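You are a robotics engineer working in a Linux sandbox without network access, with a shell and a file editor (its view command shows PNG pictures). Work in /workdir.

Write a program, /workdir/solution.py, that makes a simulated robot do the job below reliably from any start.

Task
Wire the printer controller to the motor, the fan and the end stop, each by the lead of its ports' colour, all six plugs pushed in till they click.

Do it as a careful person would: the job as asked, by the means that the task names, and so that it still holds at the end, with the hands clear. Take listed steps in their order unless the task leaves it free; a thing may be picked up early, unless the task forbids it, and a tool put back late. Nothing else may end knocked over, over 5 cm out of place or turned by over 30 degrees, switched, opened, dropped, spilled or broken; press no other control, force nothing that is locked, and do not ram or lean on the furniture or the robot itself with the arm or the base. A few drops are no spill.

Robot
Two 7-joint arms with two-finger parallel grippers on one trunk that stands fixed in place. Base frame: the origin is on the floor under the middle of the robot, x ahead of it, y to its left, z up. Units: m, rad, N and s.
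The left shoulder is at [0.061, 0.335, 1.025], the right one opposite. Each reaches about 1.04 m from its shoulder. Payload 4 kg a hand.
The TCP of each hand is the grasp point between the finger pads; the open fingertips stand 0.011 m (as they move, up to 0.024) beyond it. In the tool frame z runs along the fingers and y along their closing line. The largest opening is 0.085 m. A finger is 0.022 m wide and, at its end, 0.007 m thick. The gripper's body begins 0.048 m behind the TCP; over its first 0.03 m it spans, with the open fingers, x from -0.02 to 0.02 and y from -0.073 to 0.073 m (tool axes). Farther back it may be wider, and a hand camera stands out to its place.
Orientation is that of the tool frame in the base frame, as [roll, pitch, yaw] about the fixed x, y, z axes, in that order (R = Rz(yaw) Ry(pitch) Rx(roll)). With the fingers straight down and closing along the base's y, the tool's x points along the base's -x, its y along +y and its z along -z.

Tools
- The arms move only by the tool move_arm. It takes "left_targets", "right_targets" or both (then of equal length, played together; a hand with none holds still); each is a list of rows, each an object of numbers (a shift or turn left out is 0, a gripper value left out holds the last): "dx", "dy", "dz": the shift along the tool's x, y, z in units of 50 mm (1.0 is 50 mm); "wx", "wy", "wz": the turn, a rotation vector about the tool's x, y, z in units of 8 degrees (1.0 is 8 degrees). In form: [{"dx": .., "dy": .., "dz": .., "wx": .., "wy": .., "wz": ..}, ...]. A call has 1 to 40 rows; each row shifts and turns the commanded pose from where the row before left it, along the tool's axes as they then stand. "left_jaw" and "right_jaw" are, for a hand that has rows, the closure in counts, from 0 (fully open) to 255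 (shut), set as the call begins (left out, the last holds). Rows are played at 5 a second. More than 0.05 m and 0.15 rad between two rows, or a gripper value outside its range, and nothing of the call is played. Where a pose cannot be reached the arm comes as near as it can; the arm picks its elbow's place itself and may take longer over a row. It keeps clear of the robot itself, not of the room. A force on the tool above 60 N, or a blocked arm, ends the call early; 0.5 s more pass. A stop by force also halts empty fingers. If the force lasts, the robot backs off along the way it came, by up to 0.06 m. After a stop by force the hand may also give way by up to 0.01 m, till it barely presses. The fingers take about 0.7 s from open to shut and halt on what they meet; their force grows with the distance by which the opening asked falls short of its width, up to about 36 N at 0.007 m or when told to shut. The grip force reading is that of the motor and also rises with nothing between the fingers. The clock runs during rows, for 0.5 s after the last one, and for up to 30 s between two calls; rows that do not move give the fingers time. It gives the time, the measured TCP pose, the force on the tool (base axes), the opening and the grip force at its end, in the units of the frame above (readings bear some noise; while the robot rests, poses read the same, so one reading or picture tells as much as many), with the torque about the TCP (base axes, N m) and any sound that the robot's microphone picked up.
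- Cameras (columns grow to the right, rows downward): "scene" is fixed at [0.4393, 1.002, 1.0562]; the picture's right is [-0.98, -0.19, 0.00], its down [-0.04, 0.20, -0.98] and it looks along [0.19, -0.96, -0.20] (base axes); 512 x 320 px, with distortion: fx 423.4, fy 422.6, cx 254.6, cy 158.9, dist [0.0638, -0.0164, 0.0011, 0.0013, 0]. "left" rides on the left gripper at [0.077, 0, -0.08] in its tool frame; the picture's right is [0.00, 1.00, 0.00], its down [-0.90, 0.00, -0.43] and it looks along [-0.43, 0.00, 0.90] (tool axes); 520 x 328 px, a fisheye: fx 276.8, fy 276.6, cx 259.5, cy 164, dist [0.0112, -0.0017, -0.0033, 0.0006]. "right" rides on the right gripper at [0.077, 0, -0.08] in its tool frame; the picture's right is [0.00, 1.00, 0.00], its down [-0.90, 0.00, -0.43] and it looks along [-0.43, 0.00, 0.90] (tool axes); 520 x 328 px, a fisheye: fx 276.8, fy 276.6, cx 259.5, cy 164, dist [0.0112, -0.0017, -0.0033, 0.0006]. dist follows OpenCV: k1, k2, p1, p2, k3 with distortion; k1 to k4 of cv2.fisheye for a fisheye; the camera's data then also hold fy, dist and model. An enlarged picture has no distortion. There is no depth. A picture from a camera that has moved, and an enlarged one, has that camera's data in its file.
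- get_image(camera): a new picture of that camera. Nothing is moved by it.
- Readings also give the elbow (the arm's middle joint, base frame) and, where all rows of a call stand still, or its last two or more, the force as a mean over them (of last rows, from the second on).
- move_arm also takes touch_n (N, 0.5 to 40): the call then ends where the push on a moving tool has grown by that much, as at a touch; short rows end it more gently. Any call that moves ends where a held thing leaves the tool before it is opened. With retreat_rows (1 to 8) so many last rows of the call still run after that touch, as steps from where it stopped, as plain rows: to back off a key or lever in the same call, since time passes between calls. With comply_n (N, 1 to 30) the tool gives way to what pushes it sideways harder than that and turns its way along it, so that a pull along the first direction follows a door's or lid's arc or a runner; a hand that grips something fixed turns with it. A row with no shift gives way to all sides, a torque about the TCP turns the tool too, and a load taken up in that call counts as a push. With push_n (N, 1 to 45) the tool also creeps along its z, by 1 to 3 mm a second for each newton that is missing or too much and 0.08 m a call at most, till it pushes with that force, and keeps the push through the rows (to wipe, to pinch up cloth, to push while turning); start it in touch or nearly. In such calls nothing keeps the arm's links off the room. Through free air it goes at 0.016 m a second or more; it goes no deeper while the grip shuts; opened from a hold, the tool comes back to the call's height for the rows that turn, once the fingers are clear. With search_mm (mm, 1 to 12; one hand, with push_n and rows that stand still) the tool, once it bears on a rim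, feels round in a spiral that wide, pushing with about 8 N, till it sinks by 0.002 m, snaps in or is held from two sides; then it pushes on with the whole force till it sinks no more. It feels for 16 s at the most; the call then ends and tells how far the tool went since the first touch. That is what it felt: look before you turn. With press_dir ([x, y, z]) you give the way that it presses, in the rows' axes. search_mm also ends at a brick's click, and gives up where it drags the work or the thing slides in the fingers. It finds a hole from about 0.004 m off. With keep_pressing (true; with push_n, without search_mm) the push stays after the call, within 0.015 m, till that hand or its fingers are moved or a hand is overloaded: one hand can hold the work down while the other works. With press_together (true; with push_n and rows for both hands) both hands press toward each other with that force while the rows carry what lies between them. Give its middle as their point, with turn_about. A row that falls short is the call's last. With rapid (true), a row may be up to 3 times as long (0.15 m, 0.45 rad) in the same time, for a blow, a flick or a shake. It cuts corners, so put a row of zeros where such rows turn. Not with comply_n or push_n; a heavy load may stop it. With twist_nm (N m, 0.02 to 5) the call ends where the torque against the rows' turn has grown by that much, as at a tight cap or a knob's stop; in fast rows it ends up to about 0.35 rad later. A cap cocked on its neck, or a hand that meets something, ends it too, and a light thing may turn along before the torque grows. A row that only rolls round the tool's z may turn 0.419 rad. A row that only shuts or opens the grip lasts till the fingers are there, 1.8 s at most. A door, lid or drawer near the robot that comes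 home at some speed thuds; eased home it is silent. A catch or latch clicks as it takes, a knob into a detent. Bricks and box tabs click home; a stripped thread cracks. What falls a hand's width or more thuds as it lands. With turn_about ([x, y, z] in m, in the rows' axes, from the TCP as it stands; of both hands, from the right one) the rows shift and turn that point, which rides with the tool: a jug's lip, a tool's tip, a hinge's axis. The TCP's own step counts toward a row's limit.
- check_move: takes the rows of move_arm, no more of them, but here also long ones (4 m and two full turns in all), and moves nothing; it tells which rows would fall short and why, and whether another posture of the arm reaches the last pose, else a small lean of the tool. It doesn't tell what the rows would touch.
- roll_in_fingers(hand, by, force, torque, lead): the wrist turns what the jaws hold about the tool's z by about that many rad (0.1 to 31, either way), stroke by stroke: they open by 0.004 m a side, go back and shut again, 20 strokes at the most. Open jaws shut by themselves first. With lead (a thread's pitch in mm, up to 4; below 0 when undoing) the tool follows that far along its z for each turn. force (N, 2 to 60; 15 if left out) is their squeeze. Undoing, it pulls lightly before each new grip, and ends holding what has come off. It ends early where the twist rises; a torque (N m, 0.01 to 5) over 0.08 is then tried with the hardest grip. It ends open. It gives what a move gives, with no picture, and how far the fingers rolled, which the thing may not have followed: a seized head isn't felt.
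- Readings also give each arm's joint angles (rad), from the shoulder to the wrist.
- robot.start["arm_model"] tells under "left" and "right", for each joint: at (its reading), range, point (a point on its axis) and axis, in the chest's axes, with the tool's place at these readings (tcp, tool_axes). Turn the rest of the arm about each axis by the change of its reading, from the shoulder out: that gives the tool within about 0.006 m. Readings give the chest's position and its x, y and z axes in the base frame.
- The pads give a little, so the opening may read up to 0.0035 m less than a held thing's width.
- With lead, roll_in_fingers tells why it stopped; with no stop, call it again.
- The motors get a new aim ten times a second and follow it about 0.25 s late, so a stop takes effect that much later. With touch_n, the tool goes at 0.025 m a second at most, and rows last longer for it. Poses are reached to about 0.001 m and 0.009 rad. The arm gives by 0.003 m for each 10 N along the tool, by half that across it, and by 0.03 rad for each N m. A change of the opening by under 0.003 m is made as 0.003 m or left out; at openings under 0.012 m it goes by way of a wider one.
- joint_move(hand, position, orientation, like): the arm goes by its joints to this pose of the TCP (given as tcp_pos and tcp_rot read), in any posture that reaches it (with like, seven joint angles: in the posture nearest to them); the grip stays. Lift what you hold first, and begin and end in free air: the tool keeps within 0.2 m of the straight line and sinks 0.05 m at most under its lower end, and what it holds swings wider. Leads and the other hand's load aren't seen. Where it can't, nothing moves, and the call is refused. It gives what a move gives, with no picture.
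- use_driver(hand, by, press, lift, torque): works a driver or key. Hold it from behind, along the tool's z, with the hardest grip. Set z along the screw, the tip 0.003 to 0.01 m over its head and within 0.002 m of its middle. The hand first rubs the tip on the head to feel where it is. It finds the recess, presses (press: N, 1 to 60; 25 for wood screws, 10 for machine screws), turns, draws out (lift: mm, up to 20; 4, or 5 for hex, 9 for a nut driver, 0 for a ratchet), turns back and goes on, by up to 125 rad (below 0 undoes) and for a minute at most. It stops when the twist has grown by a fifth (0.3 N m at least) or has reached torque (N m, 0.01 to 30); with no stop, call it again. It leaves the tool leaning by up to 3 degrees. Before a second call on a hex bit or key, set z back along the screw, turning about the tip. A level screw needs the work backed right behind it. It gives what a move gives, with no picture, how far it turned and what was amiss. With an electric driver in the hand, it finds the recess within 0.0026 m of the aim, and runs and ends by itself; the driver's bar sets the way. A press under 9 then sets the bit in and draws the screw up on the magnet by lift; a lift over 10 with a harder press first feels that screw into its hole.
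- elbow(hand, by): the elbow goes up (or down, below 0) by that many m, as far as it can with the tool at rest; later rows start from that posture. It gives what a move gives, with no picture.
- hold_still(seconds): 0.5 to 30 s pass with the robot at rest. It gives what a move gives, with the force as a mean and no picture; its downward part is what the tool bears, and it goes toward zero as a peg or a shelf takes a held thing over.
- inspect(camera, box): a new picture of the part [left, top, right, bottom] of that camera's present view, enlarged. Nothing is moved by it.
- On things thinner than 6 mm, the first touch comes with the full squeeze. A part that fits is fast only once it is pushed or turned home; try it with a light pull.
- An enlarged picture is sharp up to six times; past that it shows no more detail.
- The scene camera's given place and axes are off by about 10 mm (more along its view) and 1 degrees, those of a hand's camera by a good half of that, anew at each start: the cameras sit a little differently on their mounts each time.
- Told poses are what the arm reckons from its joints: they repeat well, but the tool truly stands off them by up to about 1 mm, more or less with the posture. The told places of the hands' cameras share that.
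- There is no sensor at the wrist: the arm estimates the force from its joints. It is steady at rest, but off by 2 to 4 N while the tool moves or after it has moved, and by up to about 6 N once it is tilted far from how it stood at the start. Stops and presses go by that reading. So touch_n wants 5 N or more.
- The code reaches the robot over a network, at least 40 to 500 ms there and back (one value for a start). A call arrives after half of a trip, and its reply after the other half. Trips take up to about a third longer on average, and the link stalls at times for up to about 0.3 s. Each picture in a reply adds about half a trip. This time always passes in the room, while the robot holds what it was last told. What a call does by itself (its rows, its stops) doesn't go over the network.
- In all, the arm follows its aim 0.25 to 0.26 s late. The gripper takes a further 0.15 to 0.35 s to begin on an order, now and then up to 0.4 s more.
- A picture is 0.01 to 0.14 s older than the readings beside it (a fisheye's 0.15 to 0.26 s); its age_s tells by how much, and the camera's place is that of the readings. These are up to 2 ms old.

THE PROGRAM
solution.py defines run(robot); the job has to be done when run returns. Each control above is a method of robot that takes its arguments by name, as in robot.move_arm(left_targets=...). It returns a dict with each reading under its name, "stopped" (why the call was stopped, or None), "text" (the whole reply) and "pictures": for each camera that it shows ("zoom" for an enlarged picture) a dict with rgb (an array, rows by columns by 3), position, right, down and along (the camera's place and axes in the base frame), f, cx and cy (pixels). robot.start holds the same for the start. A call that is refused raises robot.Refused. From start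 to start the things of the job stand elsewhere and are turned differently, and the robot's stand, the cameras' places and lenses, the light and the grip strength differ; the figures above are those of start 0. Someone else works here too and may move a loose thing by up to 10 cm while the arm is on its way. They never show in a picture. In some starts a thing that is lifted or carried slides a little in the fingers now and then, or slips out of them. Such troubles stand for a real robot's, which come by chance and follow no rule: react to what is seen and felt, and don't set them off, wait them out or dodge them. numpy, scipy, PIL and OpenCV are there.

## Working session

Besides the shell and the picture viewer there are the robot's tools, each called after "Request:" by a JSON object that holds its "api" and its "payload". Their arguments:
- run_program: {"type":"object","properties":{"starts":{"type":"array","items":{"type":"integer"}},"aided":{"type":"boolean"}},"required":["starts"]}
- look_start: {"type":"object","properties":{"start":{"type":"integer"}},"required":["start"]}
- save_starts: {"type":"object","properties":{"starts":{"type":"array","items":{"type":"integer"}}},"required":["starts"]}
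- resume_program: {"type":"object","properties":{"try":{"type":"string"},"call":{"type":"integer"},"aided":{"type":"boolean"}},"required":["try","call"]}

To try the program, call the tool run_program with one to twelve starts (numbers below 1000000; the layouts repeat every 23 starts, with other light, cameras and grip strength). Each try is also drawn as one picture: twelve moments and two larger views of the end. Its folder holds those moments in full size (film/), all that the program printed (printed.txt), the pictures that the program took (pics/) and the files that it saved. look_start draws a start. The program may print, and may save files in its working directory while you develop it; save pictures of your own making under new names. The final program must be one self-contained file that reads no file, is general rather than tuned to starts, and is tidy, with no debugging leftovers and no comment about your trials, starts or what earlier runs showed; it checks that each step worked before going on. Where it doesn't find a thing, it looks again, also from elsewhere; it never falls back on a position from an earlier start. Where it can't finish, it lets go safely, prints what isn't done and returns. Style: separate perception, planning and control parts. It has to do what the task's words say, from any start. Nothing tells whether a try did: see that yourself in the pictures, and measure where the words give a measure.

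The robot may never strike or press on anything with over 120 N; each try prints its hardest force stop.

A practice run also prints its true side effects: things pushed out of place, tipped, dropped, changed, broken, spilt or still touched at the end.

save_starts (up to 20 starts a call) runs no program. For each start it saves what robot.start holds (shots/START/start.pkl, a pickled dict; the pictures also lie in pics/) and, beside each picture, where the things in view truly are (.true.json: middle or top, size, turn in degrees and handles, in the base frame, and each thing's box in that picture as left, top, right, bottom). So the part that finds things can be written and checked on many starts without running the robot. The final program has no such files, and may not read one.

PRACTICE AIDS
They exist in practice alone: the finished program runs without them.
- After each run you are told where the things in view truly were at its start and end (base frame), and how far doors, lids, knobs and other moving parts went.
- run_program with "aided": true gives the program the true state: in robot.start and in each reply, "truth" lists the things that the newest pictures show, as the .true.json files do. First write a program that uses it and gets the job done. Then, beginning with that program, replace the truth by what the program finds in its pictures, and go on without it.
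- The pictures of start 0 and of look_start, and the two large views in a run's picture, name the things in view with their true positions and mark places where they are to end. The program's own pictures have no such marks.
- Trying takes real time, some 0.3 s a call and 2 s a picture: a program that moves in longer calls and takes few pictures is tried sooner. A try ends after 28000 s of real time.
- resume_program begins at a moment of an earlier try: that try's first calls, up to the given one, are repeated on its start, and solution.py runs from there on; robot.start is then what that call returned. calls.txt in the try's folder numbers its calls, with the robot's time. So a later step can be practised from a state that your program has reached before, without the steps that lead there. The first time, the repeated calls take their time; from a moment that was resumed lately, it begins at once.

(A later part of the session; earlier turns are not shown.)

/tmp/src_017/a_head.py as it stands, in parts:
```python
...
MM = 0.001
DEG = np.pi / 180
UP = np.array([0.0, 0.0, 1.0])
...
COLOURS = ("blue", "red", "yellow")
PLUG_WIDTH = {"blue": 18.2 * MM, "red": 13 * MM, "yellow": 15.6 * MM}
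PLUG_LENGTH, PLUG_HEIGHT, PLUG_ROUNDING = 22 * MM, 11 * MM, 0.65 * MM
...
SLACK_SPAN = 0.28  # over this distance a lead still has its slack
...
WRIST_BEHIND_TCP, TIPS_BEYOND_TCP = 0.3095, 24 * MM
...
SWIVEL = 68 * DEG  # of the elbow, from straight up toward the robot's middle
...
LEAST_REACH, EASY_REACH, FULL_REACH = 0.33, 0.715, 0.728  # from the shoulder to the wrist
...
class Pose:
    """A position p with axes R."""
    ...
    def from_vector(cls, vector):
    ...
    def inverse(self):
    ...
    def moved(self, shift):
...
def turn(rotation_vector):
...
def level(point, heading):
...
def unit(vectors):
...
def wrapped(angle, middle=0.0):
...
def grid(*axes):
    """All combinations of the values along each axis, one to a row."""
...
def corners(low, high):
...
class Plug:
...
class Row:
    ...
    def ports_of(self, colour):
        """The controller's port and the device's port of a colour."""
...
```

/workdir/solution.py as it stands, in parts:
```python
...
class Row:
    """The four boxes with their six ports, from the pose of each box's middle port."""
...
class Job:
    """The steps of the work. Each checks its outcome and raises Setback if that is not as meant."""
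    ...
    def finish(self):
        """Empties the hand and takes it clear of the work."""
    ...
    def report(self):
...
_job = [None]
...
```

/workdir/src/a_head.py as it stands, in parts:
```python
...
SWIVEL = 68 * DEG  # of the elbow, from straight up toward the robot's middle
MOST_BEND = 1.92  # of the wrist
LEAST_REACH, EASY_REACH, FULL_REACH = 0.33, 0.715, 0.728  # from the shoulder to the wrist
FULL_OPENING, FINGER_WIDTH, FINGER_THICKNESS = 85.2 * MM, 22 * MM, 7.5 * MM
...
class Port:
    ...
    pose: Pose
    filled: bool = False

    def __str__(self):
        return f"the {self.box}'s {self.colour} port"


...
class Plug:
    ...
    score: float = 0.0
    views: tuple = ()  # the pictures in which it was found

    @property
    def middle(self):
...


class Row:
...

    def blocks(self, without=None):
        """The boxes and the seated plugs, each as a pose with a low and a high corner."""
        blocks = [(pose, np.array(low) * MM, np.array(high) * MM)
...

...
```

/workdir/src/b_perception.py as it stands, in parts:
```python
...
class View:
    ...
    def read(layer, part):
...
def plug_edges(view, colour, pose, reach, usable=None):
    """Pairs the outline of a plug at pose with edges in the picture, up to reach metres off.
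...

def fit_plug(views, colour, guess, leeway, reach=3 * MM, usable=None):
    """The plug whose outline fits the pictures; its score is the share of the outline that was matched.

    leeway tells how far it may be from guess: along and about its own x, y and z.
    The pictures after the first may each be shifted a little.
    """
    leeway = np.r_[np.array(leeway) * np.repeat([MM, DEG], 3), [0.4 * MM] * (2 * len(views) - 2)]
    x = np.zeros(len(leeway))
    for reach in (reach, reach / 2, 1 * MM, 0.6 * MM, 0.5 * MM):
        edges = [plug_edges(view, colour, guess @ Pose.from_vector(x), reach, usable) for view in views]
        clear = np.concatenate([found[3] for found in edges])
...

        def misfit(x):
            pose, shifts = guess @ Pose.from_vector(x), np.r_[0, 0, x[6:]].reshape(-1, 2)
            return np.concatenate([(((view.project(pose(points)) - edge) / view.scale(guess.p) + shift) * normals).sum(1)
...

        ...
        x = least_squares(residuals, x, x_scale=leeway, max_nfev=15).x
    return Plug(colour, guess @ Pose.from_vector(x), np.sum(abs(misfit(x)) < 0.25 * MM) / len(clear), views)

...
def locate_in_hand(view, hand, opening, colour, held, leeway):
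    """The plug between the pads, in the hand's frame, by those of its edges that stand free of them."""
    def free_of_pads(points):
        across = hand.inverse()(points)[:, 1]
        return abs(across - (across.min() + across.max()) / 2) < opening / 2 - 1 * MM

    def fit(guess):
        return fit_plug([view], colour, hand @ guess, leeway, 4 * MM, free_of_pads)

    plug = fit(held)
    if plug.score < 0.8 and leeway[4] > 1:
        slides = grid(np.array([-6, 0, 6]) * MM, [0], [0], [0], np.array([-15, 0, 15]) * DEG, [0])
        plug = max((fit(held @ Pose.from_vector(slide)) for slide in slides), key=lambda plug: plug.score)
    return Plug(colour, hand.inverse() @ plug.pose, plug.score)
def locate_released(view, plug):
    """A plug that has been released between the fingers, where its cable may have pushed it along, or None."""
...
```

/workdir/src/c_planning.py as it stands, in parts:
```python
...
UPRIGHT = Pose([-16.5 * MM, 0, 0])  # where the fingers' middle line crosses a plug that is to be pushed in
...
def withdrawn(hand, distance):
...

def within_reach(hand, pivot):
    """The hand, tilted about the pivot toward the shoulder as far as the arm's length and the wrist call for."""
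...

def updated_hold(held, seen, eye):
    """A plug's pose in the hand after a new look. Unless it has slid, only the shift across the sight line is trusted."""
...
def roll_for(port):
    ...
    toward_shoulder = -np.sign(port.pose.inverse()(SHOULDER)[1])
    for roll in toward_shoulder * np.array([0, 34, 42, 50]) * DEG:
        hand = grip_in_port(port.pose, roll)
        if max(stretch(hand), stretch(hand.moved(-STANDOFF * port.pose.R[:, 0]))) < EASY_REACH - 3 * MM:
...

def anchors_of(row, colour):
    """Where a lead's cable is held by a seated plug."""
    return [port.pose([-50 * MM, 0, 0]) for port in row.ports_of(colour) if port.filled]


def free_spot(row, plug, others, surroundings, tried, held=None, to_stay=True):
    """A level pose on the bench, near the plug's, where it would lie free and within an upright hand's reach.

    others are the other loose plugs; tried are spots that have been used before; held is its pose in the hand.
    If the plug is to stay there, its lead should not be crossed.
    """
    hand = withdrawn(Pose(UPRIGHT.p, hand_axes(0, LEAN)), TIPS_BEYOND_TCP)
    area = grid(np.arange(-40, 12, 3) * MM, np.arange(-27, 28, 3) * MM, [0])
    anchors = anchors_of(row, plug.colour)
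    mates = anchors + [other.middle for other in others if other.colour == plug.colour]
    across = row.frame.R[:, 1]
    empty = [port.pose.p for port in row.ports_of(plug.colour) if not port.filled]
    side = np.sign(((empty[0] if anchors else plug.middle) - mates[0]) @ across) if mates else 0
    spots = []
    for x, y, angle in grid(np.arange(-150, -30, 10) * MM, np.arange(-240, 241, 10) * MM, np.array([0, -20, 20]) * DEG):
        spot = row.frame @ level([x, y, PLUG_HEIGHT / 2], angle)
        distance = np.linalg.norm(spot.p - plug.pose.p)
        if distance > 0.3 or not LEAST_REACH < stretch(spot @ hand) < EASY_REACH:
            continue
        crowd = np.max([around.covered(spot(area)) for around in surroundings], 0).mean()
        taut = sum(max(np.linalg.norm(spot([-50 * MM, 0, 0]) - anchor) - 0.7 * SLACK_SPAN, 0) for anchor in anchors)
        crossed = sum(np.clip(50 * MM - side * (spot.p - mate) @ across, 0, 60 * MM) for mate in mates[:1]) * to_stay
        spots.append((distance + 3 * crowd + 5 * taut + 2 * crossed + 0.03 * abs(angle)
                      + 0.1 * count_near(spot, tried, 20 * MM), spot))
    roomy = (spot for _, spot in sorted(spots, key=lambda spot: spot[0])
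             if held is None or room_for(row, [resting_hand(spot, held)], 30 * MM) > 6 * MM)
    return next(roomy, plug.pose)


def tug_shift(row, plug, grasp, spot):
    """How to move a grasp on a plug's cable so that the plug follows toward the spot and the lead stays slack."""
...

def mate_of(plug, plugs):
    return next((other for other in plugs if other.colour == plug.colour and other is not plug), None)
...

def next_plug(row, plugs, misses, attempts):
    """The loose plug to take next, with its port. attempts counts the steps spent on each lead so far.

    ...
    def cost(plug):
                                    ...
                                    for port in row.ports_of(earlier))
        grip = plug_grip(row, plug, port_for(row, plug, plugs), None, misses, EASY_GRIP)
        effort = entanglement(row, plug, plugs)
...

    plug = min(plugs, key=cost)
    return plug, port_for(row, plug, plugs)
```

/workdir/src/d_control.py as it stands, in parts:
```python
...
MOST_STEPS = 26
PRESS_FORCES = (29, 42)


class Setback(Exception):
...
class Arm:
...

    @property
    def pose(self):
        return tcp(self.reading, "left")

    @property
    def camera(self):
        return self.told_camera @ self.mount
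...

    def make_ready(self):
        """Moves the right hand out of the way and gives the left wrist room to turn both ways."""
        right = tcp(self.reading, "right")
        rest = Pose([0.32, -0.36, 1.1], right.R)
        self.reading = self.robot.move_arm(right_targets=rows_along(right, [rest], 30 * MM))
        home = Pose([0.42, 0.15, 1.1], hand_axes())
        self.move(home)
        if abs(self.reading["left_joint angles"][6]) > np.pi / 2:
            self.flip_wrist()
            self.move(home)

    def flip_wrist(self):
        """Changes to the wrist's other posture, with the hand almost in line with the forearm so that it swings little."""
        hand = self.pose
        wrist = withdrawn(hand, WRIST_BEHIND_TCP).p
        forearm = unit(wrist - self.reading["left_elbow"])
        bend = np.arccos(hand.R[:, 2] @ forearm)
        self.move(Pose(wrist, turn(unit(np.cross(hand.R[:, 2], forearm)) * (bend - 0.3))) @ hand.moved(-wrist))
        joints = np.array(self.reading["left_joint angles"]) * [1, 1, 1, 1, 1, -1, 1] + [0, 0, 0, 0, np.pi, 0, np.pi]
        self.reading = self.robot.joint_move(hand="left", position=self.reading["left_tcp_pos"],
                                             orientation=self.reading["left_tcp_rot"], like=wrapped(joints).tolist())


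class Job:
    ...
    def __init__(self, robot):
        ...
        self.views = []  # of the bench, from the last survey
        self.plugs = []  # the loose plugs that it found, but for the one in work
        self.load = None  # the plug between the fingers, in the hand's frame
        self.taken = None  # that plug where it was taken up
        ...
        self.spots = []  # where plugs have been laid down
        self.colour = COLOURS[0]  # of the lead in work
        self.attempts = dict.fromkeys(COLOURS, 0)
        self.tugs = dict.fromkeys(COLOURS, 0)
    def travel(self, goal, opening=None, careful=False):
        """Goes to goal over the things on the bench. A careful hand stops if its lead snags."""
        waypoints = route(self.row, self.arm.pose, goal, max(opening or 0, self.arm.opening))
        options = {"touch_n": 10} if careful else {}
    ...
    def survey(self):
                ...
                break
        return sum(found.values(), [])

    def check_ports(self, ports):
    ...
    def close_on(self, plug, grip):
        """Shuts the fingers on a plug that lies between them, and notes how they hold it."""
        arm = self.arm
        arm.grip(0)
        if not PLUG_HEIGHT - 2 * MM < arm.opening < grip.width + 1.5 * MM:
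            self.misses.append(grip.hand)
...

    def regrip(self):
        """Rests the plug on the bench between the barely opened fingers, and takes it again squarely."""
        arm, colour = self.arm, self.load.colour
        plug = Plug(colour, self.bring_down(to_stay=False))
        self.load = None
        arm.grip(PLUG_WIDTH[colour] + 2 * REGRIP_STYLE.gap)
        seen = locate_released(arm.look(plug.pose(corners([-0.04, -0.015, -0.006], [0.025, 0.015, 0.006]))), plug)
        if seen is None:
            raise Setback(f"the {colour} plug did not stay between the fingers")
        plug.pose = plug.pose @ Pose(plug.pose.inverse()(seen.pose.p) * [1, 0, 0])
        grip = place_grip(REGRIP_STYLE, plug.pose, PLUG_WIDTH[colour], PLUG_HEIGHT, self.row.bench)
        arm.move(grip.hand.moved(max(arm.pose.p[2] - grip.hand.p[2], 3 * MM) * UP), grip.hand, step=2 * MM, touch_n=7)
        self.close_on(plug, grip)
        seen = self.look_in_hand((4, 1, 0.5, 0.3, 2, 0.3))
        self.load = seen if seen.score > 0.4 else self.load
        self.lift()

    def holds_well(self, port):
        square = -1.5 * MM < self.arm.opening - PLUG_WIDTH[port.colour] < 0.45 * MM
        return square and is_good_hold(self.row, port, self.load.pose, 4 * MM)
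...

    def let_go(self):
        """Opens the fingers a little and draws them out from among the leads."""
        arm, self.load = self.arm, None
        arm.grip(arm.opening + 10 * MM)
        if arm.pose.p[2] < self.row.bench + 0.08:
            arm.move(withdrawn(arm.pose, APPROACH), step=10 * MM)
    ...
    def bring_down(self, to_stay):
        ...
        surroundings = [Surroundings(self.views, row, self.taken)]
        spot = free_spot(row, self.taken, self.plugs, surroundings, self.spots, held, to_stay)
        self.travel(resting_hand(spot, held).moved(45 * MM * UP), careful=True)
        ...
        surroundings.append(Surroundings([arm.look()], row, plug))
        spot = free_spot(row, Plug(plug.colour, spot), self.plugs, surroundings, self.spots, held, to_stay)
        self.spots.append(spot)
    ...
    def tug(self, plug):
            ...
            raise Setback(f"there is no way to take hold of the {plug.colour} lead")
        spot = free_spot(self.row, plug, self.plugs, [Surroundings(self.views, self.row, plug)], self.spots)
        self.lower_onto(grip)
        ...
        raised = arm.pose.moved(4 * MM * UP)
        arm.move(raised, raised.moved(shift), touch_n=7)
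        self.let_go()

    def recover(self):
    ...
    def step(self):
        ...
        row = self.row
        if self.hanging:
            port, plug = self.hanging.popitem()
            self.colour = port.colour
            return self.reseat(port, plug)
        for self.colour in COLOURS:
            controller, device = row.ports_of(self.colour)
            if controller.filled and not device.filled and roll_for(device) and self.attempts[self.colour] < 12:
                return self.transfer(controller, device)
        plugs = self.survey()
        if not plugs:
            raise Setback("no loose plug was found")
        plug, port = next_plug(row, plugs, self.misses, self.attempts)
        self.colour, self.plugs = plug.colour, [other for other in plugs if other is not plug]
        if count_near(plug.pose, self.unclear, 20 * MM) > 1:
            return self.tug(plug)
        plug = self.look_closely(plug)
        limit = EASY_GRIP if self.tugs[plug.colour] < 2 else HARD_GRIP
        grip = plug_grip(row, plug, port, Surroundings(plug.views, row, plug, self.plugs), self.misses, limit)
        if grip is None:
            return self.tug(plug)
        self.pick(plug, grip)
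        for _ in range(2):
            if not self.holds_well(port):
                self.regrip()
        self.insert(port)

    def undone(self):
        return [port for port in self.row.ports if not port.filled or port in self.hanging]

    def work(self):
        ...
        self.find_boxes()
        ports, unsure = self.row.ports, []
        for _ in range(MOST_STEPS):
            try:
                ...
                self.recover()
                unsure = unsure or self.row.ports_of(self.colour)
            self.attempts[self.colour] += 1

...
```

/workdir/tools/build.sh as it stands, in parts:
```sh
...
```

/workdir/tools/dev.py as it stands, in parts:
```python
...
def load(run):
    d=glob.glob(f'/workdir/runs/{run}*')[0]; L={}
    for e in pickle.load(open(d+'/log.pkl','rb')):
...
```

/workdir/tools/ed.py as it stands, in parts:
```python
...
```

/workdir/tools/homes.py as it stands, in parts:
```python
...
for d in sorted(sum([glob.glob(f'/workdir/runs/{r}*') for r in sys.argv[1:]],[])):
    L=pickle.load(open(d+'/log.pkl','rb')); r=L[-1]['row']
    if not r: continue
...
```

```bash
cd /workdir && cp -r src /tmp/src_020 && cat > /tmp/e2.py <<'EOF'
exec(open('/workdir/tools/ed.py').read())
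sub(A,
('''    filled: bool = False

''','''    filled: bool = False
    plug_at: np.ndarray = None  # where the plug that belongs here last lay

'''),
('''    views: tuple = ()  # the pictures in which it was found
''','''    views: tuple = ()  # the pictures in which it was found
    port: Port = None  # where it belongs
'''),
('''MOST_BEND = 1.92  # of the wrist
''','''MOST_BEND, MOST_TWIST = 1.92, 2.8  # of the wrist
'''),
('''    def blocks(self, without=None):
''','''    def opposite(self, port):
        """The port at the other end of a port's lead."""
        return next(other for other in self.ports_of(port.colour) if other is not port)

    def blocks(self, without=None):
'''))
sub(B,
('''def fit_plug(views, colour, guess, leeway, reach=3 * MM, usable=None):''','''def fit_plug(views, colour, guess, leeway, reach=3 * MM, usable=None, roll=0.0):'''),
('''    leeway tells how far it may be from guess: along and about its own x, y and z.
''','''    leeway tells how far it may be from guess: along and about its own x, y and z, rolled about x by roll.
'''),
('''    x = np.zeros(len(leeway))
''','''    x, axes = np.zeros(len(leeway)), Pose(R=turn([roll, 0, 0]))

    def pose_at(x):
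        return guess @ axes @ Pose.from_vector(x) @ axes.inverse()

'''),
('''plug_edges(view, colour, guess @ Pose.from_vector(x), reach, usable)''','''plug_edges(view, colour, pose_at(x), reach, usable)'''),
('''pose, shifts = guess @ Pose.from_vector(x), np''','''pose, shifts = pose_at(x), np'''),
('''return Plug(colour, guess @ Pose.from_vector(x), np.sum''','''return Plug(colour, pose_at(x), np.sum'''),
('''        return fit_plug([view], colour, hand @ guess, leeway, 4 * MM, free_of_pads)
''','''        roll = np.arctan(held.R[1, 2] / held.R[1, 1])
        return fit_plug([view], colour, hand @ guess, leeway, 4 * MM, free_of_pads, roll)
'''),
('''    """The plug between the pads, in the hand's frame, by those of its edges that stand free of them."""
''','''    """The plug between the pads, in the hand's frame, by those of its edges that stand free of them.

    In leeway, x is along the plug and y across the pads.
    """
'''),
('''    if plug.score < 0.8 and leeway[4] > 1:
        slides = grid(np.array([-6, 0, 6]) * MM, [0], [0], [0], np.array([-15, 0, 15]) * DEG, [0])
''','''    if plug.score < 0.8 and leeway[4] > 1:
        slides = grid(np.array([0, -6, 6]) * MM, [0], [0], [0], np.array([0, -15, 15]) * DEG, [0])
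'''))
sub(C,
('''def within_reach(hand, pivot):''','''def wrist_turn(hands):
    """How far the arm's last joint has turned at each of these poses since the first."""
    elbows = np.array([hand.inverse()(elbow_at(hand, SWIVEL)) for hand in hands])
    angles = np.unwrap(np.arctan2(elbows[:, 1], elbows[:, 0]))
    return angles[0] - angles


def within_reach(hand, pivot):'''),
('''    for roll in toward_shoulder * np.array([0, 34, 42, 50]) * DEG:
''','''    diagonal = np.arctan2(PLUG_HEIGHT - 2 * PLUG_ROUNDING, PLUG_WIDTH[port.colour] - 2 * PLUG_ROUNDING)
    for roll in toward_shoulder * np.array([0, diagonal, diagonal + 8 * DEG, diagonal + 16 * DEG]):
'''))
swap(C,'def anchors_of(','def tug_shift(','''def anchors_of(row, colour):
    """Where a lead's cable is held by a seated plug."""
    return [port.pose([-50 * MM, 0, 0]) for port in row.ports_of(colour) if port.filled]


def free_spot(row, port, near, surroundings, tried, held=None, to_stay=True):
    """A level pose on the bench, not far from near, where a port's plug would lie free and within easy reach.

    tried are spots that have been used before; held is the plug's pose in the hand.
    If the plug is to stay there, its lead should not be crossed.
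    """
    hand = withdrawn(Pose(UPRIGHT.p, hand_axes(0, LEAN)), TIPS_BEYOND_TCP)
    area = grid(np.arange(-40, 12, 3) * MM, np.arange(-27, 28, 3) * MM, [0])
    anchors, opposite = anchors_of(row, port.colour), row.opposite(port)
    own_side = unit(port.pose.p - opposite.pose.p)
    spots = []
    for x, y, angle in grid(np.arange(-150, -30, 10) * MM, np.arange(-240, 241, 10) * MM, np.array([0, -20, 20]) * DEG):
        spot = row.frame @ level([x, y, PLUG_HEIGHT / 2], angle)
        distance = np.linalg.norm(spot.p - near.p)
        if distance > 0.3 or not LEAST_REACH < stretch(spot @ hand) < EASY_REACH:
            continue
        crowd = np.max([around.covered(spot(area)) for around in surroundings], 0).mean()
        taut = sum(max(np.linalg.norm(spot([-50 * MM, 0, 0]) - anchor) - 0.7 * SLACK_SPAN, 0) for anchor in anchors)
        crossed = np.clip(50 * MM - (spot.p - opposite.plug_at) @ own_side, 0, 60 * MM) * to_stay
        spots.append((distance + 3 * crowd + 5 * taut + 2 * crossed + 0.03 * abs(angle)
                      + 0.1 * count_near(spot, tried, 20 * MM), spot))
    roomy = (spot for _, spot in sorted(spots, key=lambda spot: spot[0])
             if held is None or room_for(row, [resting_hand(spot, held)], 30 * MM) > 6 * MM)
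    return next(roomy, near)


''')
swap(C,'def mate_of(','def next_plug(','''def pair_with_ports(row, plugs):
    """Tells each loose plug its port. A lead's ends keep theirs from look to look, or it would end up crossed."""
    for colour in COLOURS:
        ends = [plug for plug in plugs if plug.colour == colour]
        empty = [port for port in row.ports_of(colour) if not port.filled]
        pairings = (list(zip(ends, ports)) for ports in itertools.permutations(empty, len(ends)))
        for plug, port in min(pairings, key=lambda pairs: sum(np.sum((a.middle - b.plug_at) ** 2) for a, b in pairs)):
            plug.port, port.plug_at = port, plug.middle


def first_stop(row, port):
    """The port into which a port's plug goes next. One for a far port goes into the controller's first."""
    return row.opposite(port) if roll_for(port) and not row.opposite(port).filled else port


def entanglement(row, plug, plugs):
    """A cost for crossing the plug's own lead, and for the loose plugs under its raised cable, once it is seated."""
    port, opposite = plug.port, row.opposite(plug.port)
    mate = next((other for other in plugs if other.port is opposite), None)
    first, second = port.pose, (mate or opposite).pose
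    points = [first([-25 * MM, 0, 0]), first([-0.16, 0, 0]), second([-0.16, 0, 0]), second([-25 * MM, 0, 0])]
    share = np.linspace(0, 0.35, 20)[:, None]
    leg = sum(weight * share ** k * (1 - share) ** (3 - k) * points[k] for k, weight in enumerate((1, 3, 3, 1)))
    covered = [other for other in plugs
               if other is not plug and np.linalg.norm((leg - other.middle)[:, :2], axis=1).min() < 25 * MM]
    past_mate = (first.p - second.p) @ (first.p - opposite.pose.p) < 0
    in_mates_way = first_stop(row, opposite) is port
    return len(covered) + (mate in covered) + 8 * past_mate + 18 * in_mates_way


''')
sub(C,
('''    """The loose plug to take next, with its port. attempts''','''    """The loose plug to take next. attempts'''),
('''port_for(row, plug, plugs), None, misses''','''first_stop(row, plug.port), None, misses'''),
('''    plug = min(plugs, key=cost)
    return plug, port_for(row, plug, plugs)
''','''    return min(plugs, key=cost)
'''))
sub(A,
('''    plug_at: np.ndarray = None  # where the plug that belongs here last lay

''','''
    def __post_init__(self):
        self.plug_at = self.pose.p  # where the plug that belongs here was last seen or left

'''))
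swap(D,'    def make_ready(','    def flip_wrist(','''    def make_ready(self):
        """Moves the right hand out of the way and gives the left wrist room to turn both ways."""
        right = tcp(self.reading, "right")
        rest = Pose([0.32, -0.36, 1.1], right.R)
        self.reading = self.robot.move_arm(right_targets=rows_along(right, [rest], 30 * MM))
        self.move(HOME)
        if abs(self.twist) > np.pi / 2:
            self.flip_wrist()

    def make_wrist_room(self, goal):
        """Changes the wrist's posture, high above the bench, if its last joint would come to its end before goal."""
        twist = self.twist + wrist_turn([self.pose, *between(self.pose, goal, 50 * MM)])[-1]
        if abs(twist) > MOST_TWIST:
            high = self.pose.moved(max(HOME.p[2] - 0.1 - self.pose.p[2], 0) * UP)
            heading = -np.sign(twist) * np.pi / 2
            self.move(within_reach(high, high.p), Pose(HOME.p, hand_axes(self.pose.heading + np.pi)))
            self.move(Pose(HOME.p, turn((self.twist + heading) * UP) @ self.pose.R))
            self.flip_wrist()

''')
sub(D,
('''like=wrapped(joints).tolist())
''','''like=wrapped(joints).tolist())
        self.move(hand)
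'''),
('''PRESS_FORCES = (29, 42)
''','''PRESS_FORCES = (29, 42)
HOME = Pose([0.42, 0.15, 1.1], hand_axes())
'''),
('''    @property
    def clicked(self):''','''    @property
    def twist(self):
        return self.reading["left_joint angles"][6]

    @property
    def clicked(self):'''),
('''        self.colour = COLOURS[0]  # of the lead in work
''','''        self.port = None  # where the plug in work belongs
'''),
('''        waypoints = route(self.row,''','''        if self.load is None:
            self.arm.make_wrist_room(goal)
        waypoints = route(self.row,'''),
('''        return sum(found.values(), [])
''','''        plugs = sum(found.values(), [])
        pair_with_ports(row, plugs)
        return plugs
'''),
('''        arm, self.load = self.arm, None
        arm.grip(arm.opening + 10 * MM)
''','''        arm = self.arm
        self.release(arm.opening + 10 * MM)
'''),
('''    def let_go(self):
''','''    def release(self, opening):
        if self.load:
            self.port.plug_at = (self.arm.pose @ self.load.pose).p
        self.load = None
        self.arm.grip(opening)

    def let_go(self):
'''),
('''free_spot(row, self.taken, self.plugs, surroundings,''','''free_spot(row, self.port, self.taken.pose, surroundings,'''),
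('''free_spot(row, Plug(plug.colour, spot), self.plugs, surroundings,''','''free_spot(row, self.port, spot, surroundings,'''),
('''free_spot(self.row, plug, self.plugs, [Surr''','''free_spot(self.row, self.port, plug.pose, [Surr'''),
('''        arm.move(raised, raised.moved(shift), touch_n=7)
''','''        arm.move(raised, raised.moved(shift), touch_n=7)
        self.port.plug_at = plug.middle + arm.pose.p - raised.p
'''),
('''        self.plugs = []  # the loose plugs that it found, but for the one in work
''',''),
('''unsure = unsure or self.row.ports_of(self.colour)
            self.attempts[self.colour] += 1''','''unsure = unsure or self.row.ports_of(self.port.colour)
            self.attempts[self.port.colour] += 1'''),
('''        ports, unsure = self.row.ports, []
''','''        self.wire()

    def wire(self):
        ports, unsure = self.row.ports, []
        self.port = ports[0]
'''),
)
swap(D,'    def regrip(','    def holds_well(','''    def regrip(self):
        """Rests the plug on the bench between the barely opened fingers, and takes it again squarely."""
        arm, colour = self.arm, self.load.colour
        plug = Plug(colour, self.bring_down(to_stay=False))
        self.release(PLUG_WIDTH[colour] + 2 * REGRIP_STYLE.gap)
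        seen = locate_released(arm.look(plug.pose(corners([-0.04, -0.015, -0.006], [0.025, 0.015, 0.006]))), plug)
        if seen is None:
            raise Setback(f"the {colour} plug did not stay between the fingers")
        plug.pose = level([*seen.pose.p[:2], plug.pose.p[2]], seen.pose.heading)
        grip = place_grip(REGRIP_STYLE, plug.pose, PLUG_WIDTH[colour], PLUG_HEIGHT, self.row.bench)
        arm.move(*slide_to(arm.pose, grip.hand, plug.pose.R[:, 0]), step=2 * MM, touch_n=7)
        self.close_on(plug, grip)
        self.load = self.look_in_hand((4, 1, 0.5, 0.3, 2, 0.3))
        if self.load.score < 0.4:
            self.load = None
            raise Setback(f"the {colour} plug moved as the fingers shut")
        self.lift()

''')
swap(D,'        if self.hanging:\n            port, plug','    def undone(','''        if self.hanging:
            self.port, plug = self.hanging.popitem()
            return self.reseat(self.port, plug)
        for colour in COLOURS:
            controller, device = row.ports_of(colour)
            if controller.filled and not device.filled and roll_for(device) and self.attempts[colour] < 12:
                self.port = device
                return self.transfer(controller, device)
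        plugs = self.survey()
        if not plugs:
            raise Setback("no loose plug was found")
        plug = next_plug(row, plugs, self.misses, self.attempts)
        plugs.remove(plug)
        self.port, port = plug.port, first_stop(row, plug.port)
        if count_near(plug.pose, self.unclear, 20 * MM) > 1:
            return self.tug(plug)
        plug = self.look_closely(plug)
        limit = EASY_GRIP if self.tugs[plug.colour] < 2 else HARD_GRIP
        grip = plug_grip(row, plug, port, Surroundings(plug.views, row, plug, plugs), self.misses, limit)
        if grip is None:
            return self.tug(plug)
        self.pick(plug, grip)
        for _ in range(2):
            if not self.holds_well(port):
                self.regrip()
        self.insert(port)

''')
sub(C,('''def updated_hold(''','''def slide_to(hand, goal, axis):
    """Waypoints for open fingers that are around a plug: first into line with it, then along its axis to goal."""
    tips = hand([0, 0, TIPS_BEYOND_TCP]) - goal([0, 0, TIPS_BEYOND_TCP])
    over = goal.moved(max(tips[2], 3 * MM) * UP)
    return [over.moved(axis * (tips @ axis)), over, goal]


def updated_hold('''))
EOF
python3 /tmp/e2.py && sh tools/build.sh && python3 -c "import solution" && grep -n "self.colour\|port_for\|mate_of\|self.plugs" src/*.py; cat tools/t10.py
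```

```text
src/a_head.py:144:        return f"the {self.box}'s {self.colour} port"
exec(open('/workdir/tools/lay.py').read())
clutter=lambda g,a:0
class Surroundings:
    def __init__(s,*a): pass
import functools
_pg=plug_grip; _c={}
def plug_grip(row,plug,port,around,misses):
    k=(id(plug),str(port),tuple(p.filled for p in row.ports))
    if k not in _c: _c[k]=_pg(row,plug,port,around,misses)
    return _c[k]
for s in ([int(a) for a in sys.argv[1:]] or range(23)):
    row=true_row(s); plugs=true_plugs(s); out=[]; keep=list(plugs); _c.clear()
    while plugs:
        p,port=next_plug(row,plugs,[],dict.fromkeys(COLOURS,0))
        g=plug_grip(row,p,port,None,[]); c,d=row.ports_of(p.colour)
        cov=entanglement(row,p,plugs)%8
        y=row.frame.inverse()(p.middle)[1]
        if roll_for(d) and not d.filled and not c.filled: port=d
        m=mate_of(p,plugs); ym=row.frame.inverse()(m.middle)[1] if m else None; yp=row.frame.inverse()(port.pose.p)[1]
        cross=m is not None and (y-ym)*(yp-ym)<0
        out.append(f"{p.colour[0]}{y*100:.0f}>{yp*100:.0f}"+('X' if cross else '')+'!'*int(cov)+('(tug)' if g is None else f'({g.cost:.1f})' if g.cost>1.4 else ''))
        port.filled=True; plugs.remove(p)
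    print(s,'B' if s in ROWY else 'A',' '.join(o.ljust(14) for o in out))
```

```bash
cd /workdir && cat > /tmp/e3.py <<'EOF'
exec(open('/workdir/tools/ed.py').read())
swap(D,'    def make_wrist_room(','    def flip_wrist(','''    def make_wrist_room(self, goal):
        """Changes the wrist's posture, high above the bench, if its last joint would come to its end before goal."""
        twist = self.twist + wrist_turn([self.pose, *between(self.pose, goal, 50 * MM)])
        if abs(twist) > MOST_TWIST:
            high = self.pose.moved(max(HOME.p[2] - 0.1 - self.pose.p[2], 0) * UP)
            self.move(within_reach(high, high.p), Pose(HOME.p, hand_axes(self.pose.heading + np.pi)))
            self.move(Pose(HOME.p, turn((self.twist - np.sign(twist) * np.pi / 2) * UP) @ self.pose.R))
            self.flip_wrist()

''')
sub(C,('''has turned at each of these poses since the first."""''','''turns as the hand goes through these poses."""'''),
('return angles[0] - angles\n','return angles[0] - angles[-1]\n'))
EOF
python3 /tmp/e3.py; cat > tools/t10.py <<'EOF'
exec(open('/workdir/tools/lay.py').read())
clutter=lambda g,a:0
class Surroundings:
    def __init__(s,*a): pass
_pg=plug_grip; _c={}
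def plug_grip(row,plug,port,around,misses,limit=EASY_GRIP):
    k=(id(plug),str(port),tuple(p.filled for p in row.ports))
    if k not in _c: _c[k]=_pg(row,plug,port,around,misses,limit)
    return _c[k]
for s in ([int(a) for a in sys.argv[1:]] or range(23)):
    row=true_row(s); plugs=true_plugs(s); out=[]; keep=list(plugs); _c.clear()
    while plugs:
        pair_with_ports(row,plugs)
        p=next_plug(row,plugs,[],dict.fromkeys(COLOURS,0)); port=p.port
        g=plug_grip(row,p,first_stop(row,port),None,[])
        cov=entanglement(row,p,plugs)
        y=row.frame.inverse()(p.middle)[1]; yp=row.frame.inverse()(port.pose.p)[1]
        out.append(f"{p.colour[0]}{y*100:.0f}>{yp*100:.0f}"+('X' if cov>7 else '')+'!'*int(cov%8)+('(tug)' if g is None else f'({g.cost:.1f})' if g.cost>1.4 else ''))
        port.filled=True; plugs.remove(p)
    print(s,'B' if s in ROWY else 'A',' '.join(o.ljust(14) for o in out),[round(roll_for(p)/DEG) for p in row.ports])
EOF
python3 tools/t10.py
```

```text
0 A b13>8(tug)     b22>19         r3>3           r-7>-11        y-12>-19       y-2>-2         [0, 0, 0, 0, 0, 0]
1 B y-20>-19(3.8)  b14>19         b4>8!          r1>-11!        r10>3          y-10>-2X!!     [0, 0, 0, 0, 0, -34]
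2 A r-0>-11        y-25>-19       b16>8!         b26>19         r10>3          y-15>-2        [0, 0, 0, 0, 0, 0]
3 B y-11>-19       b24>19         b15>8!         r7>-11!        r16>3!(3.2)    y-0>-2X!!      [0, 0, 0, 0, 0, -34]
4 A y-7>-19(tug)   b19>19         r-3>-11        b11>8!         r7>3!          y2>-2          [0, 0, 0, 0, 0, 0]
5 B y-9>-19        b23>19(tug)    r-4>-11        b14>8!(tug)    r5>3X!!!(2.9)  y2>-2X!!       [0, 0, 0, 0, -40, -34]
6 A b9>19          b-0>8          r1>3           y-23>-19       r-9>-11!       y-12>-2(tug)   [0, 0, 0, 0, 0, 0]
7 A b22>19         r-0>-11        y-15>-2        b13>8!         r10>3          y-24>-19       [0, 0, 0, 0, 0, 0]
8 B y-19>-19(3.1)  r0>-11         b10>19         b-0>8!         r10>3X!!       y-8>-2X!!      [0, 0, 0, 0, -40, -34]
9 B y-20>-19(3.8)  b25>19         b15>8          r4>-11!        r14>3X!!       y-10>-2X!!     [0, 0, 0, 0, -40, -34]
10 B y-21>-19(3.1)  b20>19         b10>8          r5>3           r-5>-11        y-12>-2X!!     [0, 0, 0, 0, 0, -34]
11 A b16>8          b24>19         r2>3           r-6>-11        y-26>-19       y-15>-2        [0, 0, 0, 0, 0, 0]
12 A b20>19         b11>8          y-11>-2        r5>-11         r14>3          y-22>-19       [0, 0, 0, 0, 0, 0]
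13 B y-23>-19(4.3)  b24>19(tug)    r-3>-11!       b15>8!(tug)    r6>3X!!        y-12>-2X!!(3.8) [0, 0, 0, 0, -40, -34]
14 A r7>3           b18>8          b28>19         r-3>-11        y-14>-2(3.6)   y-24>-19       [0, 0, 0, 0, 0, 0]
15 A b12>19         y-21>-19       b2>8!          r7>3           r-3>-11!       y-10>-2(tug)   [0, 0, 0, 0, 0, 0]
16 B y-17>-19(1.9)  r-6>-11        b21>19         b13>8          r4>3X!!        y-8>-2X!!      [0, 0, 0, 0, -40, -34]
17 B y-24>-19(tug)  b20>19         b11>8!         r1>-11!        r10>3          y-13>-2X!!(tug) [0, 0, 0, 0, 0, -34]
18 B y-19>-19(2.7)  b24>19         r-1>-11!       b15>8!         r9>3X!!        y-10>-2X!!(tug) [0, 0, 0, 0, -40, -34]
19 B y-18>-19(1.9)  r-8>-11!(tug)  b26>19         b16>8          r2>3           y-7>-2X!!      [0, 0, 0, 0, 0, -34]
20 A b12>8          r6>-11         y-15>-2        b22>19!        r16>3          y-24>-19       [0, 0, 0, 0, 0, 0]
21 B y-23>-19(4.3)  b24>19(tug)    r-3>-11!(2.7)  b14>8(tug)     r6>3X!!        y-12>-2X!!(3.1) [0, 0, 0, 0, -40, -34]
22 B y-21>-19(3.8)  b25>19         b16>8          r1>-11!        r11>3X!!       y-10>-2X!!     [0, 0, 0, 0, -40, -34]
```

```bash
cd /workdir && python3 - <<'EOF'
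exec(open('/workdir/tools/ed.py').read())
sub(C,('in_mates_way = first_stop(row, opposite) is port','in_mates_way = not opposite.filled and first_stop(row, opposite) is port'))
EOF
cat > tools/resume.py <<'EOF'
# usage: resume.py run call [extra code]  -> builds solution.py that carries on from that call with the logged row
import sys,glob,pickle,os
run,call=sys.argv[1],int(sys.argv[2]); extra=sys.argv[3] if len(sys.argv)>3 else 'pass'
L=pickle.load(open(glob.glob(f'/workdir/runs/{run}*')[0]+'/log.pkl','rb'))
e=[x for x in L if x['call']<=call][-1]
os.system('sh /workdir/tools/build.sh')
open('/workdir/solution.py','a').write(f'''
def experiment(robot):
    r=robot.move_arm(left_targets=[{{}}]); _job[0]=type('J',(),dict(arm=type('A',(),dict(mount=Pose())),row=None))
    robot.start=dict(r,pictures=robot.get_image(camera='left')['pictures'])
    job=Job(robot); job.arm.mount=Pose.from_vector(np.array({e['mount'].tolist()}))
    job.row=Row({{k:Pose.from_vector(np.array(v)) for k,v in {({k:v.tolist() for k,v in e['row'][0].items()})}.items()}})
    for p,f in zip(job.row.ports,{e['row'][1]}): p.filled=f
    {extra}
    job.wire(); job.finish(); print(job.report())
''')
print(e['call'],e['row'][1])
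EOF
python3 tools/resume.py 020_start316 288; sed -n 284,292p runs/020_start316/calls.txt | cut -c1-100; grep -E "#28[4-9] " runs/020_start316/out.txt | cut -c1-100
```

```text
288 [True, True, False, True, True, True]
284 642.8 s move_arm
285 645.8 s move_arm
286 646.0 s inspect
287 649.0 s move_arm
288 649.1 s inspect
289 652.8 s move_arm
290 652.9 s inspect
291 656.2 s move_arm
292 656.3 s inspect
     #284 t643 move 7  <[619.9 323.7 826.7] [-180.    27.1  -89.9]> F [0.3, 1.3, -2.5] o 23.7 q [0.8
   #285 t646 move 12 {'left_jaw': 0} <[ 527.2  224.5 1018.1] [179.9   0.1 -90. ]> F [-1.6, 2.3, -0.8
   #286 inspect [110, 13, 408, 205]
   #287 t649 move 11 {'left_jaw': 0} <[ 733.8  228.9 1017.2] [-172.8   -0.9  -90.1]> F [0.4, 0.9, 1.
   #288 inspect [122, 12, 416, 214]
   #289 t653 move 10 {'left_jaw': 0} <[749.3 193.4 878.8] [-167.7   28.1  -84.3]> F [2.8, 0.5, -1.5]
```

Request:
{"api": "resume_program", "payload": {"try": "020_start316", "call": 287}}

```text
start 316: the program ran to its end; ended at 748 s after 41 calls; force stops 0; side effects: none; picture: runs/021_start316/film.png
truly, at the start (base frame, m): blue lead middle [0.476, 0.15, 0.744]; blue plug middle [0.443, 0.252, 0.745], turned -11.0 degrees; blue plug middle [0.542, 0.234, 0.746], turned -10.0 degrees; red lead middle [0.553, 0.197, 0.743]; red plug middle [0.551, 0.304, 0.745], turned -27.0 degrees; red plug middle [0.641, 0.258, 0.745], turned -27.0 degrees; yellow lead middle [0.866, 0.253, 0.743]; yellow plug middle [0.781, 0.323, 0.745], turned 20.0 degrees; yellow plug middle [0.884, 0.361, 0.745], turned 21.0 degrees
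truly, at the end (base frame, m): blue lead middle [0.541, 0.252, 0.757]; blue plug middle [0.461, 0.336, 0.774], turned 2.0 degrees; blue plug middle [0.571, 0.336, 0.773], turned 2.0 degrees; red lead middle [0.672, 0.255, 0.757]; red plug middle [0.62, 0.336, 0.774], turned 0.0 degrees; red plug middle [0.76, 0.336, 0.774], turned -1.0 degrees; yellow lead middle [0.756, 0.254, 0.772]; yellow plug middle [0.834, 0.336, 0.774], turned -3.0 degrees; yellow plug middle [0.67, 0.336, 0.774], turned 0.0 degrees; red stepper driver middle [0.95, 0.238, 0.751], turned -4.0 degrees; purple stepper driver middle [0.95, 0.298, 0.751], turned -9.0 degrees
Done: all six plugs clicked and are seen to be home.
```

```bash
cd /workdir && grep -E '#|> pick' runs/021_start316/out.txt | sed -E 's/ +/ /g; s/, .press_dir.: \[[^]]*\]//; s/stops so far.*//' | cut -c1-200 | sed -n 8,36p
```

```text
 #8 inspect [185, 57, 309, 172]
 #9 t660 elbo 0 {'hand': 'left', 'by': -0.07521002297235202} <[694. 276.8 860.9] [-145.2 -4. -93. ]> F [1.7, 2.2, -0.1] o 85.3 q [0.8, 1.1, 1.4, 1.8, 1.4, -1.1, -0.4] e [0.34, 0.06, 1.19] 
 #10 t663 move 10 {'left_jaw': 0} <[766. 278.5 886.5] [-177. -5.4 -90.3]> F [0.8, 0.5, -0.1] o 85.3 q [0.3, 1.2, 1.3, 0.6, 1.8, -1.7, -1.3] e [0.45, 0.23, 1.15] 
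 #11 inspect [179, 57, 319, 182]
 > pick( Plug(yellow <[764.45 239.6 747.32] [ -10.6 14.9 -160.7]> s=0.78) Grip(Style(back 16.5 lean 6 roll 0 gap 5.0 h 1) cost 0.07 stretch 0.712 <[777.86 240.39 771.1 ] [-169.6 -9. 20.4]>) )
 #12 t669 move 19 <[ 420.4 150.5 1099.6] [-179.8 0.2 -90.4]> F [-0.2, -1.6, -0.5] o 85.3 q [1.4, 0.7, 1.8, 1.5, 2.4, -1.8, -1.2] e [0.13, 0.06, 1.34] 
 #13 t671 move 6 <[ 420.2 150.2 1100.4] [-180. 0.3 -71.6]> F [0.9, 1.5, -1.7] o 85.3 q [1.4, 0.7, 1.8, 1.5, 2.4, -1.8, -1.6] e [0.13, 0.06, 1.34] 
 #14 t675 move 18 <[ 713.6 244.1 1387.4] [-94.1 -0.9 -72. ]> F [5.8, 0.1, -2.0] o 85.3 q [1.3, 0.9, 2.0, 1.5, 2.0, -0.5, -1.3] e [0.16, 0.02, 1.3] 
 #15 t685 join 0 {'hand': 'left'} <[ 714.1 244.4 1387.7] [-94.2 -0.9 -71.7]> F [3.7, -2.0, -1.9] o 85.3 q [1.3, 0.8, 1.9, 1.5, -1.1, 0.4, 1.8] e [0.15, 0.03, 1.31] 
 #16 t689 move 17 <[ 418.8 151.7 1100.1] [-179.9 0.4 -71.9]> F [-1.3, 1.1, -2.6] o 85.3 q [1.4, 0.7, 1.8, 1.5, -0.7, 1.8, 1.6] e [0.12, 0.06, 1.35] 
 #17 t694 move 21 {'left_jaw': 178} <[775.5 231.3 809.4] [-169.7 -8.9 20.6]> F [2.5, 1.9, -1.1] o 26.0 q [0.5, 1.4, 1.5, 0.5, -1.2, 1.6, -0.3] e [0.44, 0.15, 1.08] 
 #18 t697 move 10 {'touch_n': 8} <[775.9 236.3 789.1] [-169.7 -9. 20.5]> F [1.3, -0.3, -0.6] o 26.0 q [0.5, 1.5, 1.6, 0.5, -1.3, 1.6, -0.3] e [0.44, 0.15, 1.07] 
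 #19 t699 move 5 {'touch_n': 8} <[776.5 237.5 782.3] [-169.7 -8.9 20. ]> F [2.1, 1.6, 1.5] o 26.0 q [0.5, 1.5, 1.6, 0.5, -1.3, 1.6, -0.3] e [0.44, 0.15, 1.06] 
 #20 t700 move 6 {'touch_n': 6} <[777.9 240.5 771.3] [-169.5 -9.4 20.4]> F [0.1, 2.6, 0.7] o 26.0 q [0.5, 1.5, 1.6, 0.6, -1.3, 1.5, -0.3] e [0.44, 0.15, 1.06] 
 #21 t703 move 6 {'left_jaw': 255} <[778. 240.4 771.5] [-169. -9.2 20.3]> F [1.1, 0.3, -2.1] o 15.5 q [0.5, 1.5, 1.6, 0.5, -1.3, 1.5, -0.3] e [0.44, 0.15, 1.06] 
 #22 t706 move 5 {'touch_n': 9} <[785.6 235.6 817.3] [-169.4 -9.4 20.4]> F [2.1, 1.0, -1.7] o 15.5 q [0.4, 1.4, 1.5, 0.4, -1.3, 1.6, -0.4] e [0.45, 0.17, 1.08] 
 #23 t714 move 25 {'touch_n': 10} <[670.2 275.2 796.2] [179.5 5.8 -90.2]> F [1.5, 2.0, -2.4] o 15.5 q [0.6, 1.3, 1.4, 1.2, -1.2, 1.5, 2.1] e [0.4, 0.1, 1.13] 
 #24 inspect [218, 194, 306, 282]
 #25 t717 move 5 {'touch_n': 12} <[670.5 302.3 794.9] [-179.7 6.5 -90.1]> F [-0.2, -0.4, -0.2] o 15.5 q [0.6, 1.3, 1.4, 1.2, -1.2, 1.4, 2.1] e [0.4, 0.1, 1.13] 
 #26 t718 move 5 {'touch_n': 8} <[670.5 308.2 794.5] [179.9 6.2 -90.1]> F [1.5, -1.5, -0.6] o 15.5 q [0.6, 1.3, 1.4, 1.2, -1.2, 1.4, 2.1] e [0.4, 0.11, 1.13] 
 #27 t720 move 4 {'touch_n': 8} <[670.8 313. 794.9] [179.9 6.2 -90.1]> F [0.2, -1.2, -1.0] o 15.5 q [0.6, 1.3, 1.4, 1.2, -1.2, 1.4, 2.1] e [0.41, 0.11, 1.13] 
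 #28 t721 move 4 {'touch_n': 8} <[670.2 317.8 795.6] [179.9 6.2 -90.1]> F [1.8, 0.8, -0.7] o 15.5 q [0.6, 1.3, 1.4, 1.2, -1.2, 1.4, 2.1] e [0.41, 0.12, 1.13] 
 #29 t726 move 21 {'touch_n': 21} <[670. 327.9 794.9] [-179.9 5.4 -90.7]> F [-0.1, -14.5, 1.6] o 15.5 q [0.6, 1.3, 1.4, 1.2, -1.2, 1.4, 2.2] e [0.41, 0.12, 1.13] heard: snap 
 #30 t728 move 8 {'push_n': 29} <[669.9 329.6 795.1] [-179.8 4.4 -90.9]> F [-0.9, -29.5, 0.7] o 15.5 q [0.5, 1.3, 1.4, 1.2, -1.2, 1.4, 2.2] e [0.41, 0.13, 1.14] 
 #31 t731 move 6 {'left_jaw': 178} <[669.9 329.6 795.1] [-179.8 4.3 -90.7]> F [0.5, 1.4, -1.1] o 25.2 q [0.5, 1.3, 1.4, 1.2, -1.2, 1.4, 2.2] e [0.41, 0.13, 1.14] 
 #32 t733 move 6 <[669.2 349.5 833.7] [-179.8 6.2 -89.8]> F [0.8, 2.1, -2.0] o 25.2 q [0.5, 1.2, 1.4, 1.2, -1.1, 1.5, 2.2] e [0.41, 0.14, 1.16] 
 #33 t735 move 7 {'left_jaw': 0} <[619.6 361.1 888.3] [-179.7 -0.1 -90.4]> F [0.3, 0.8, 0.1] o 85.3 q [0.5, 1.1, 1.4, 1.3, -1.1, 1.5, 2.3] e [0.39, 0.15, 1.21] 
 #34 inspect [163, 68, 358, 156]
 #35 t738 move 10 {'left_jaw': 0} <[459.4 354.8 907.7] [179.9 0.3 -90.1]> F [0.1, 1.8, -1.0] o 85.3 q [0.8, 0.9, 1.6, 1.9, -0.9, 1.4, 2.6] e [0.3, 0.09, 1.27] 
```

View /workdir/runs/021_start316/film.png

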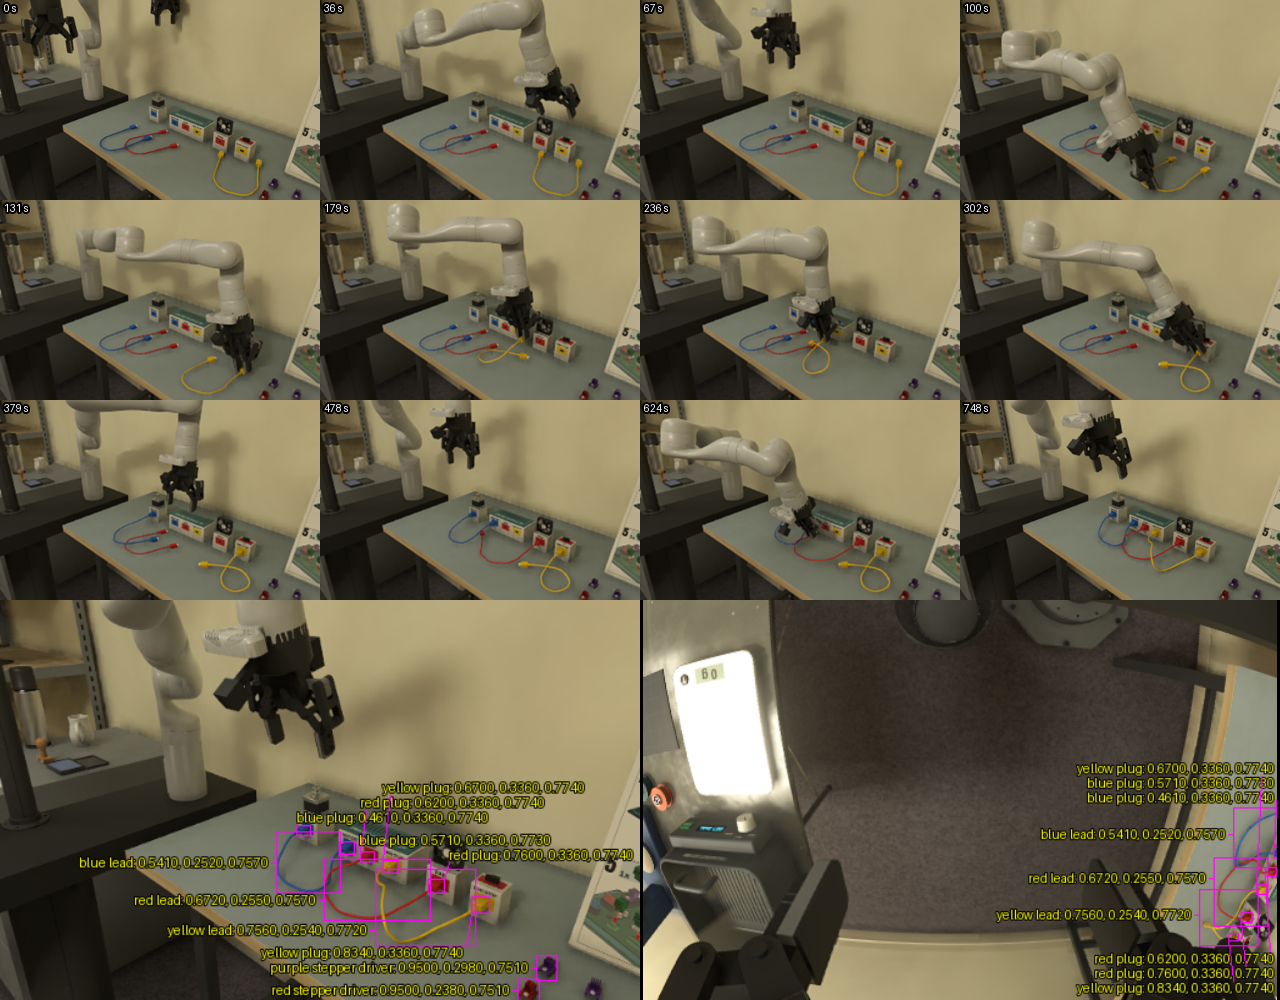

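```bash
cd /workdir && sh tools/build.sh && python3 -c "import solution"
```

```text
(no output)
```

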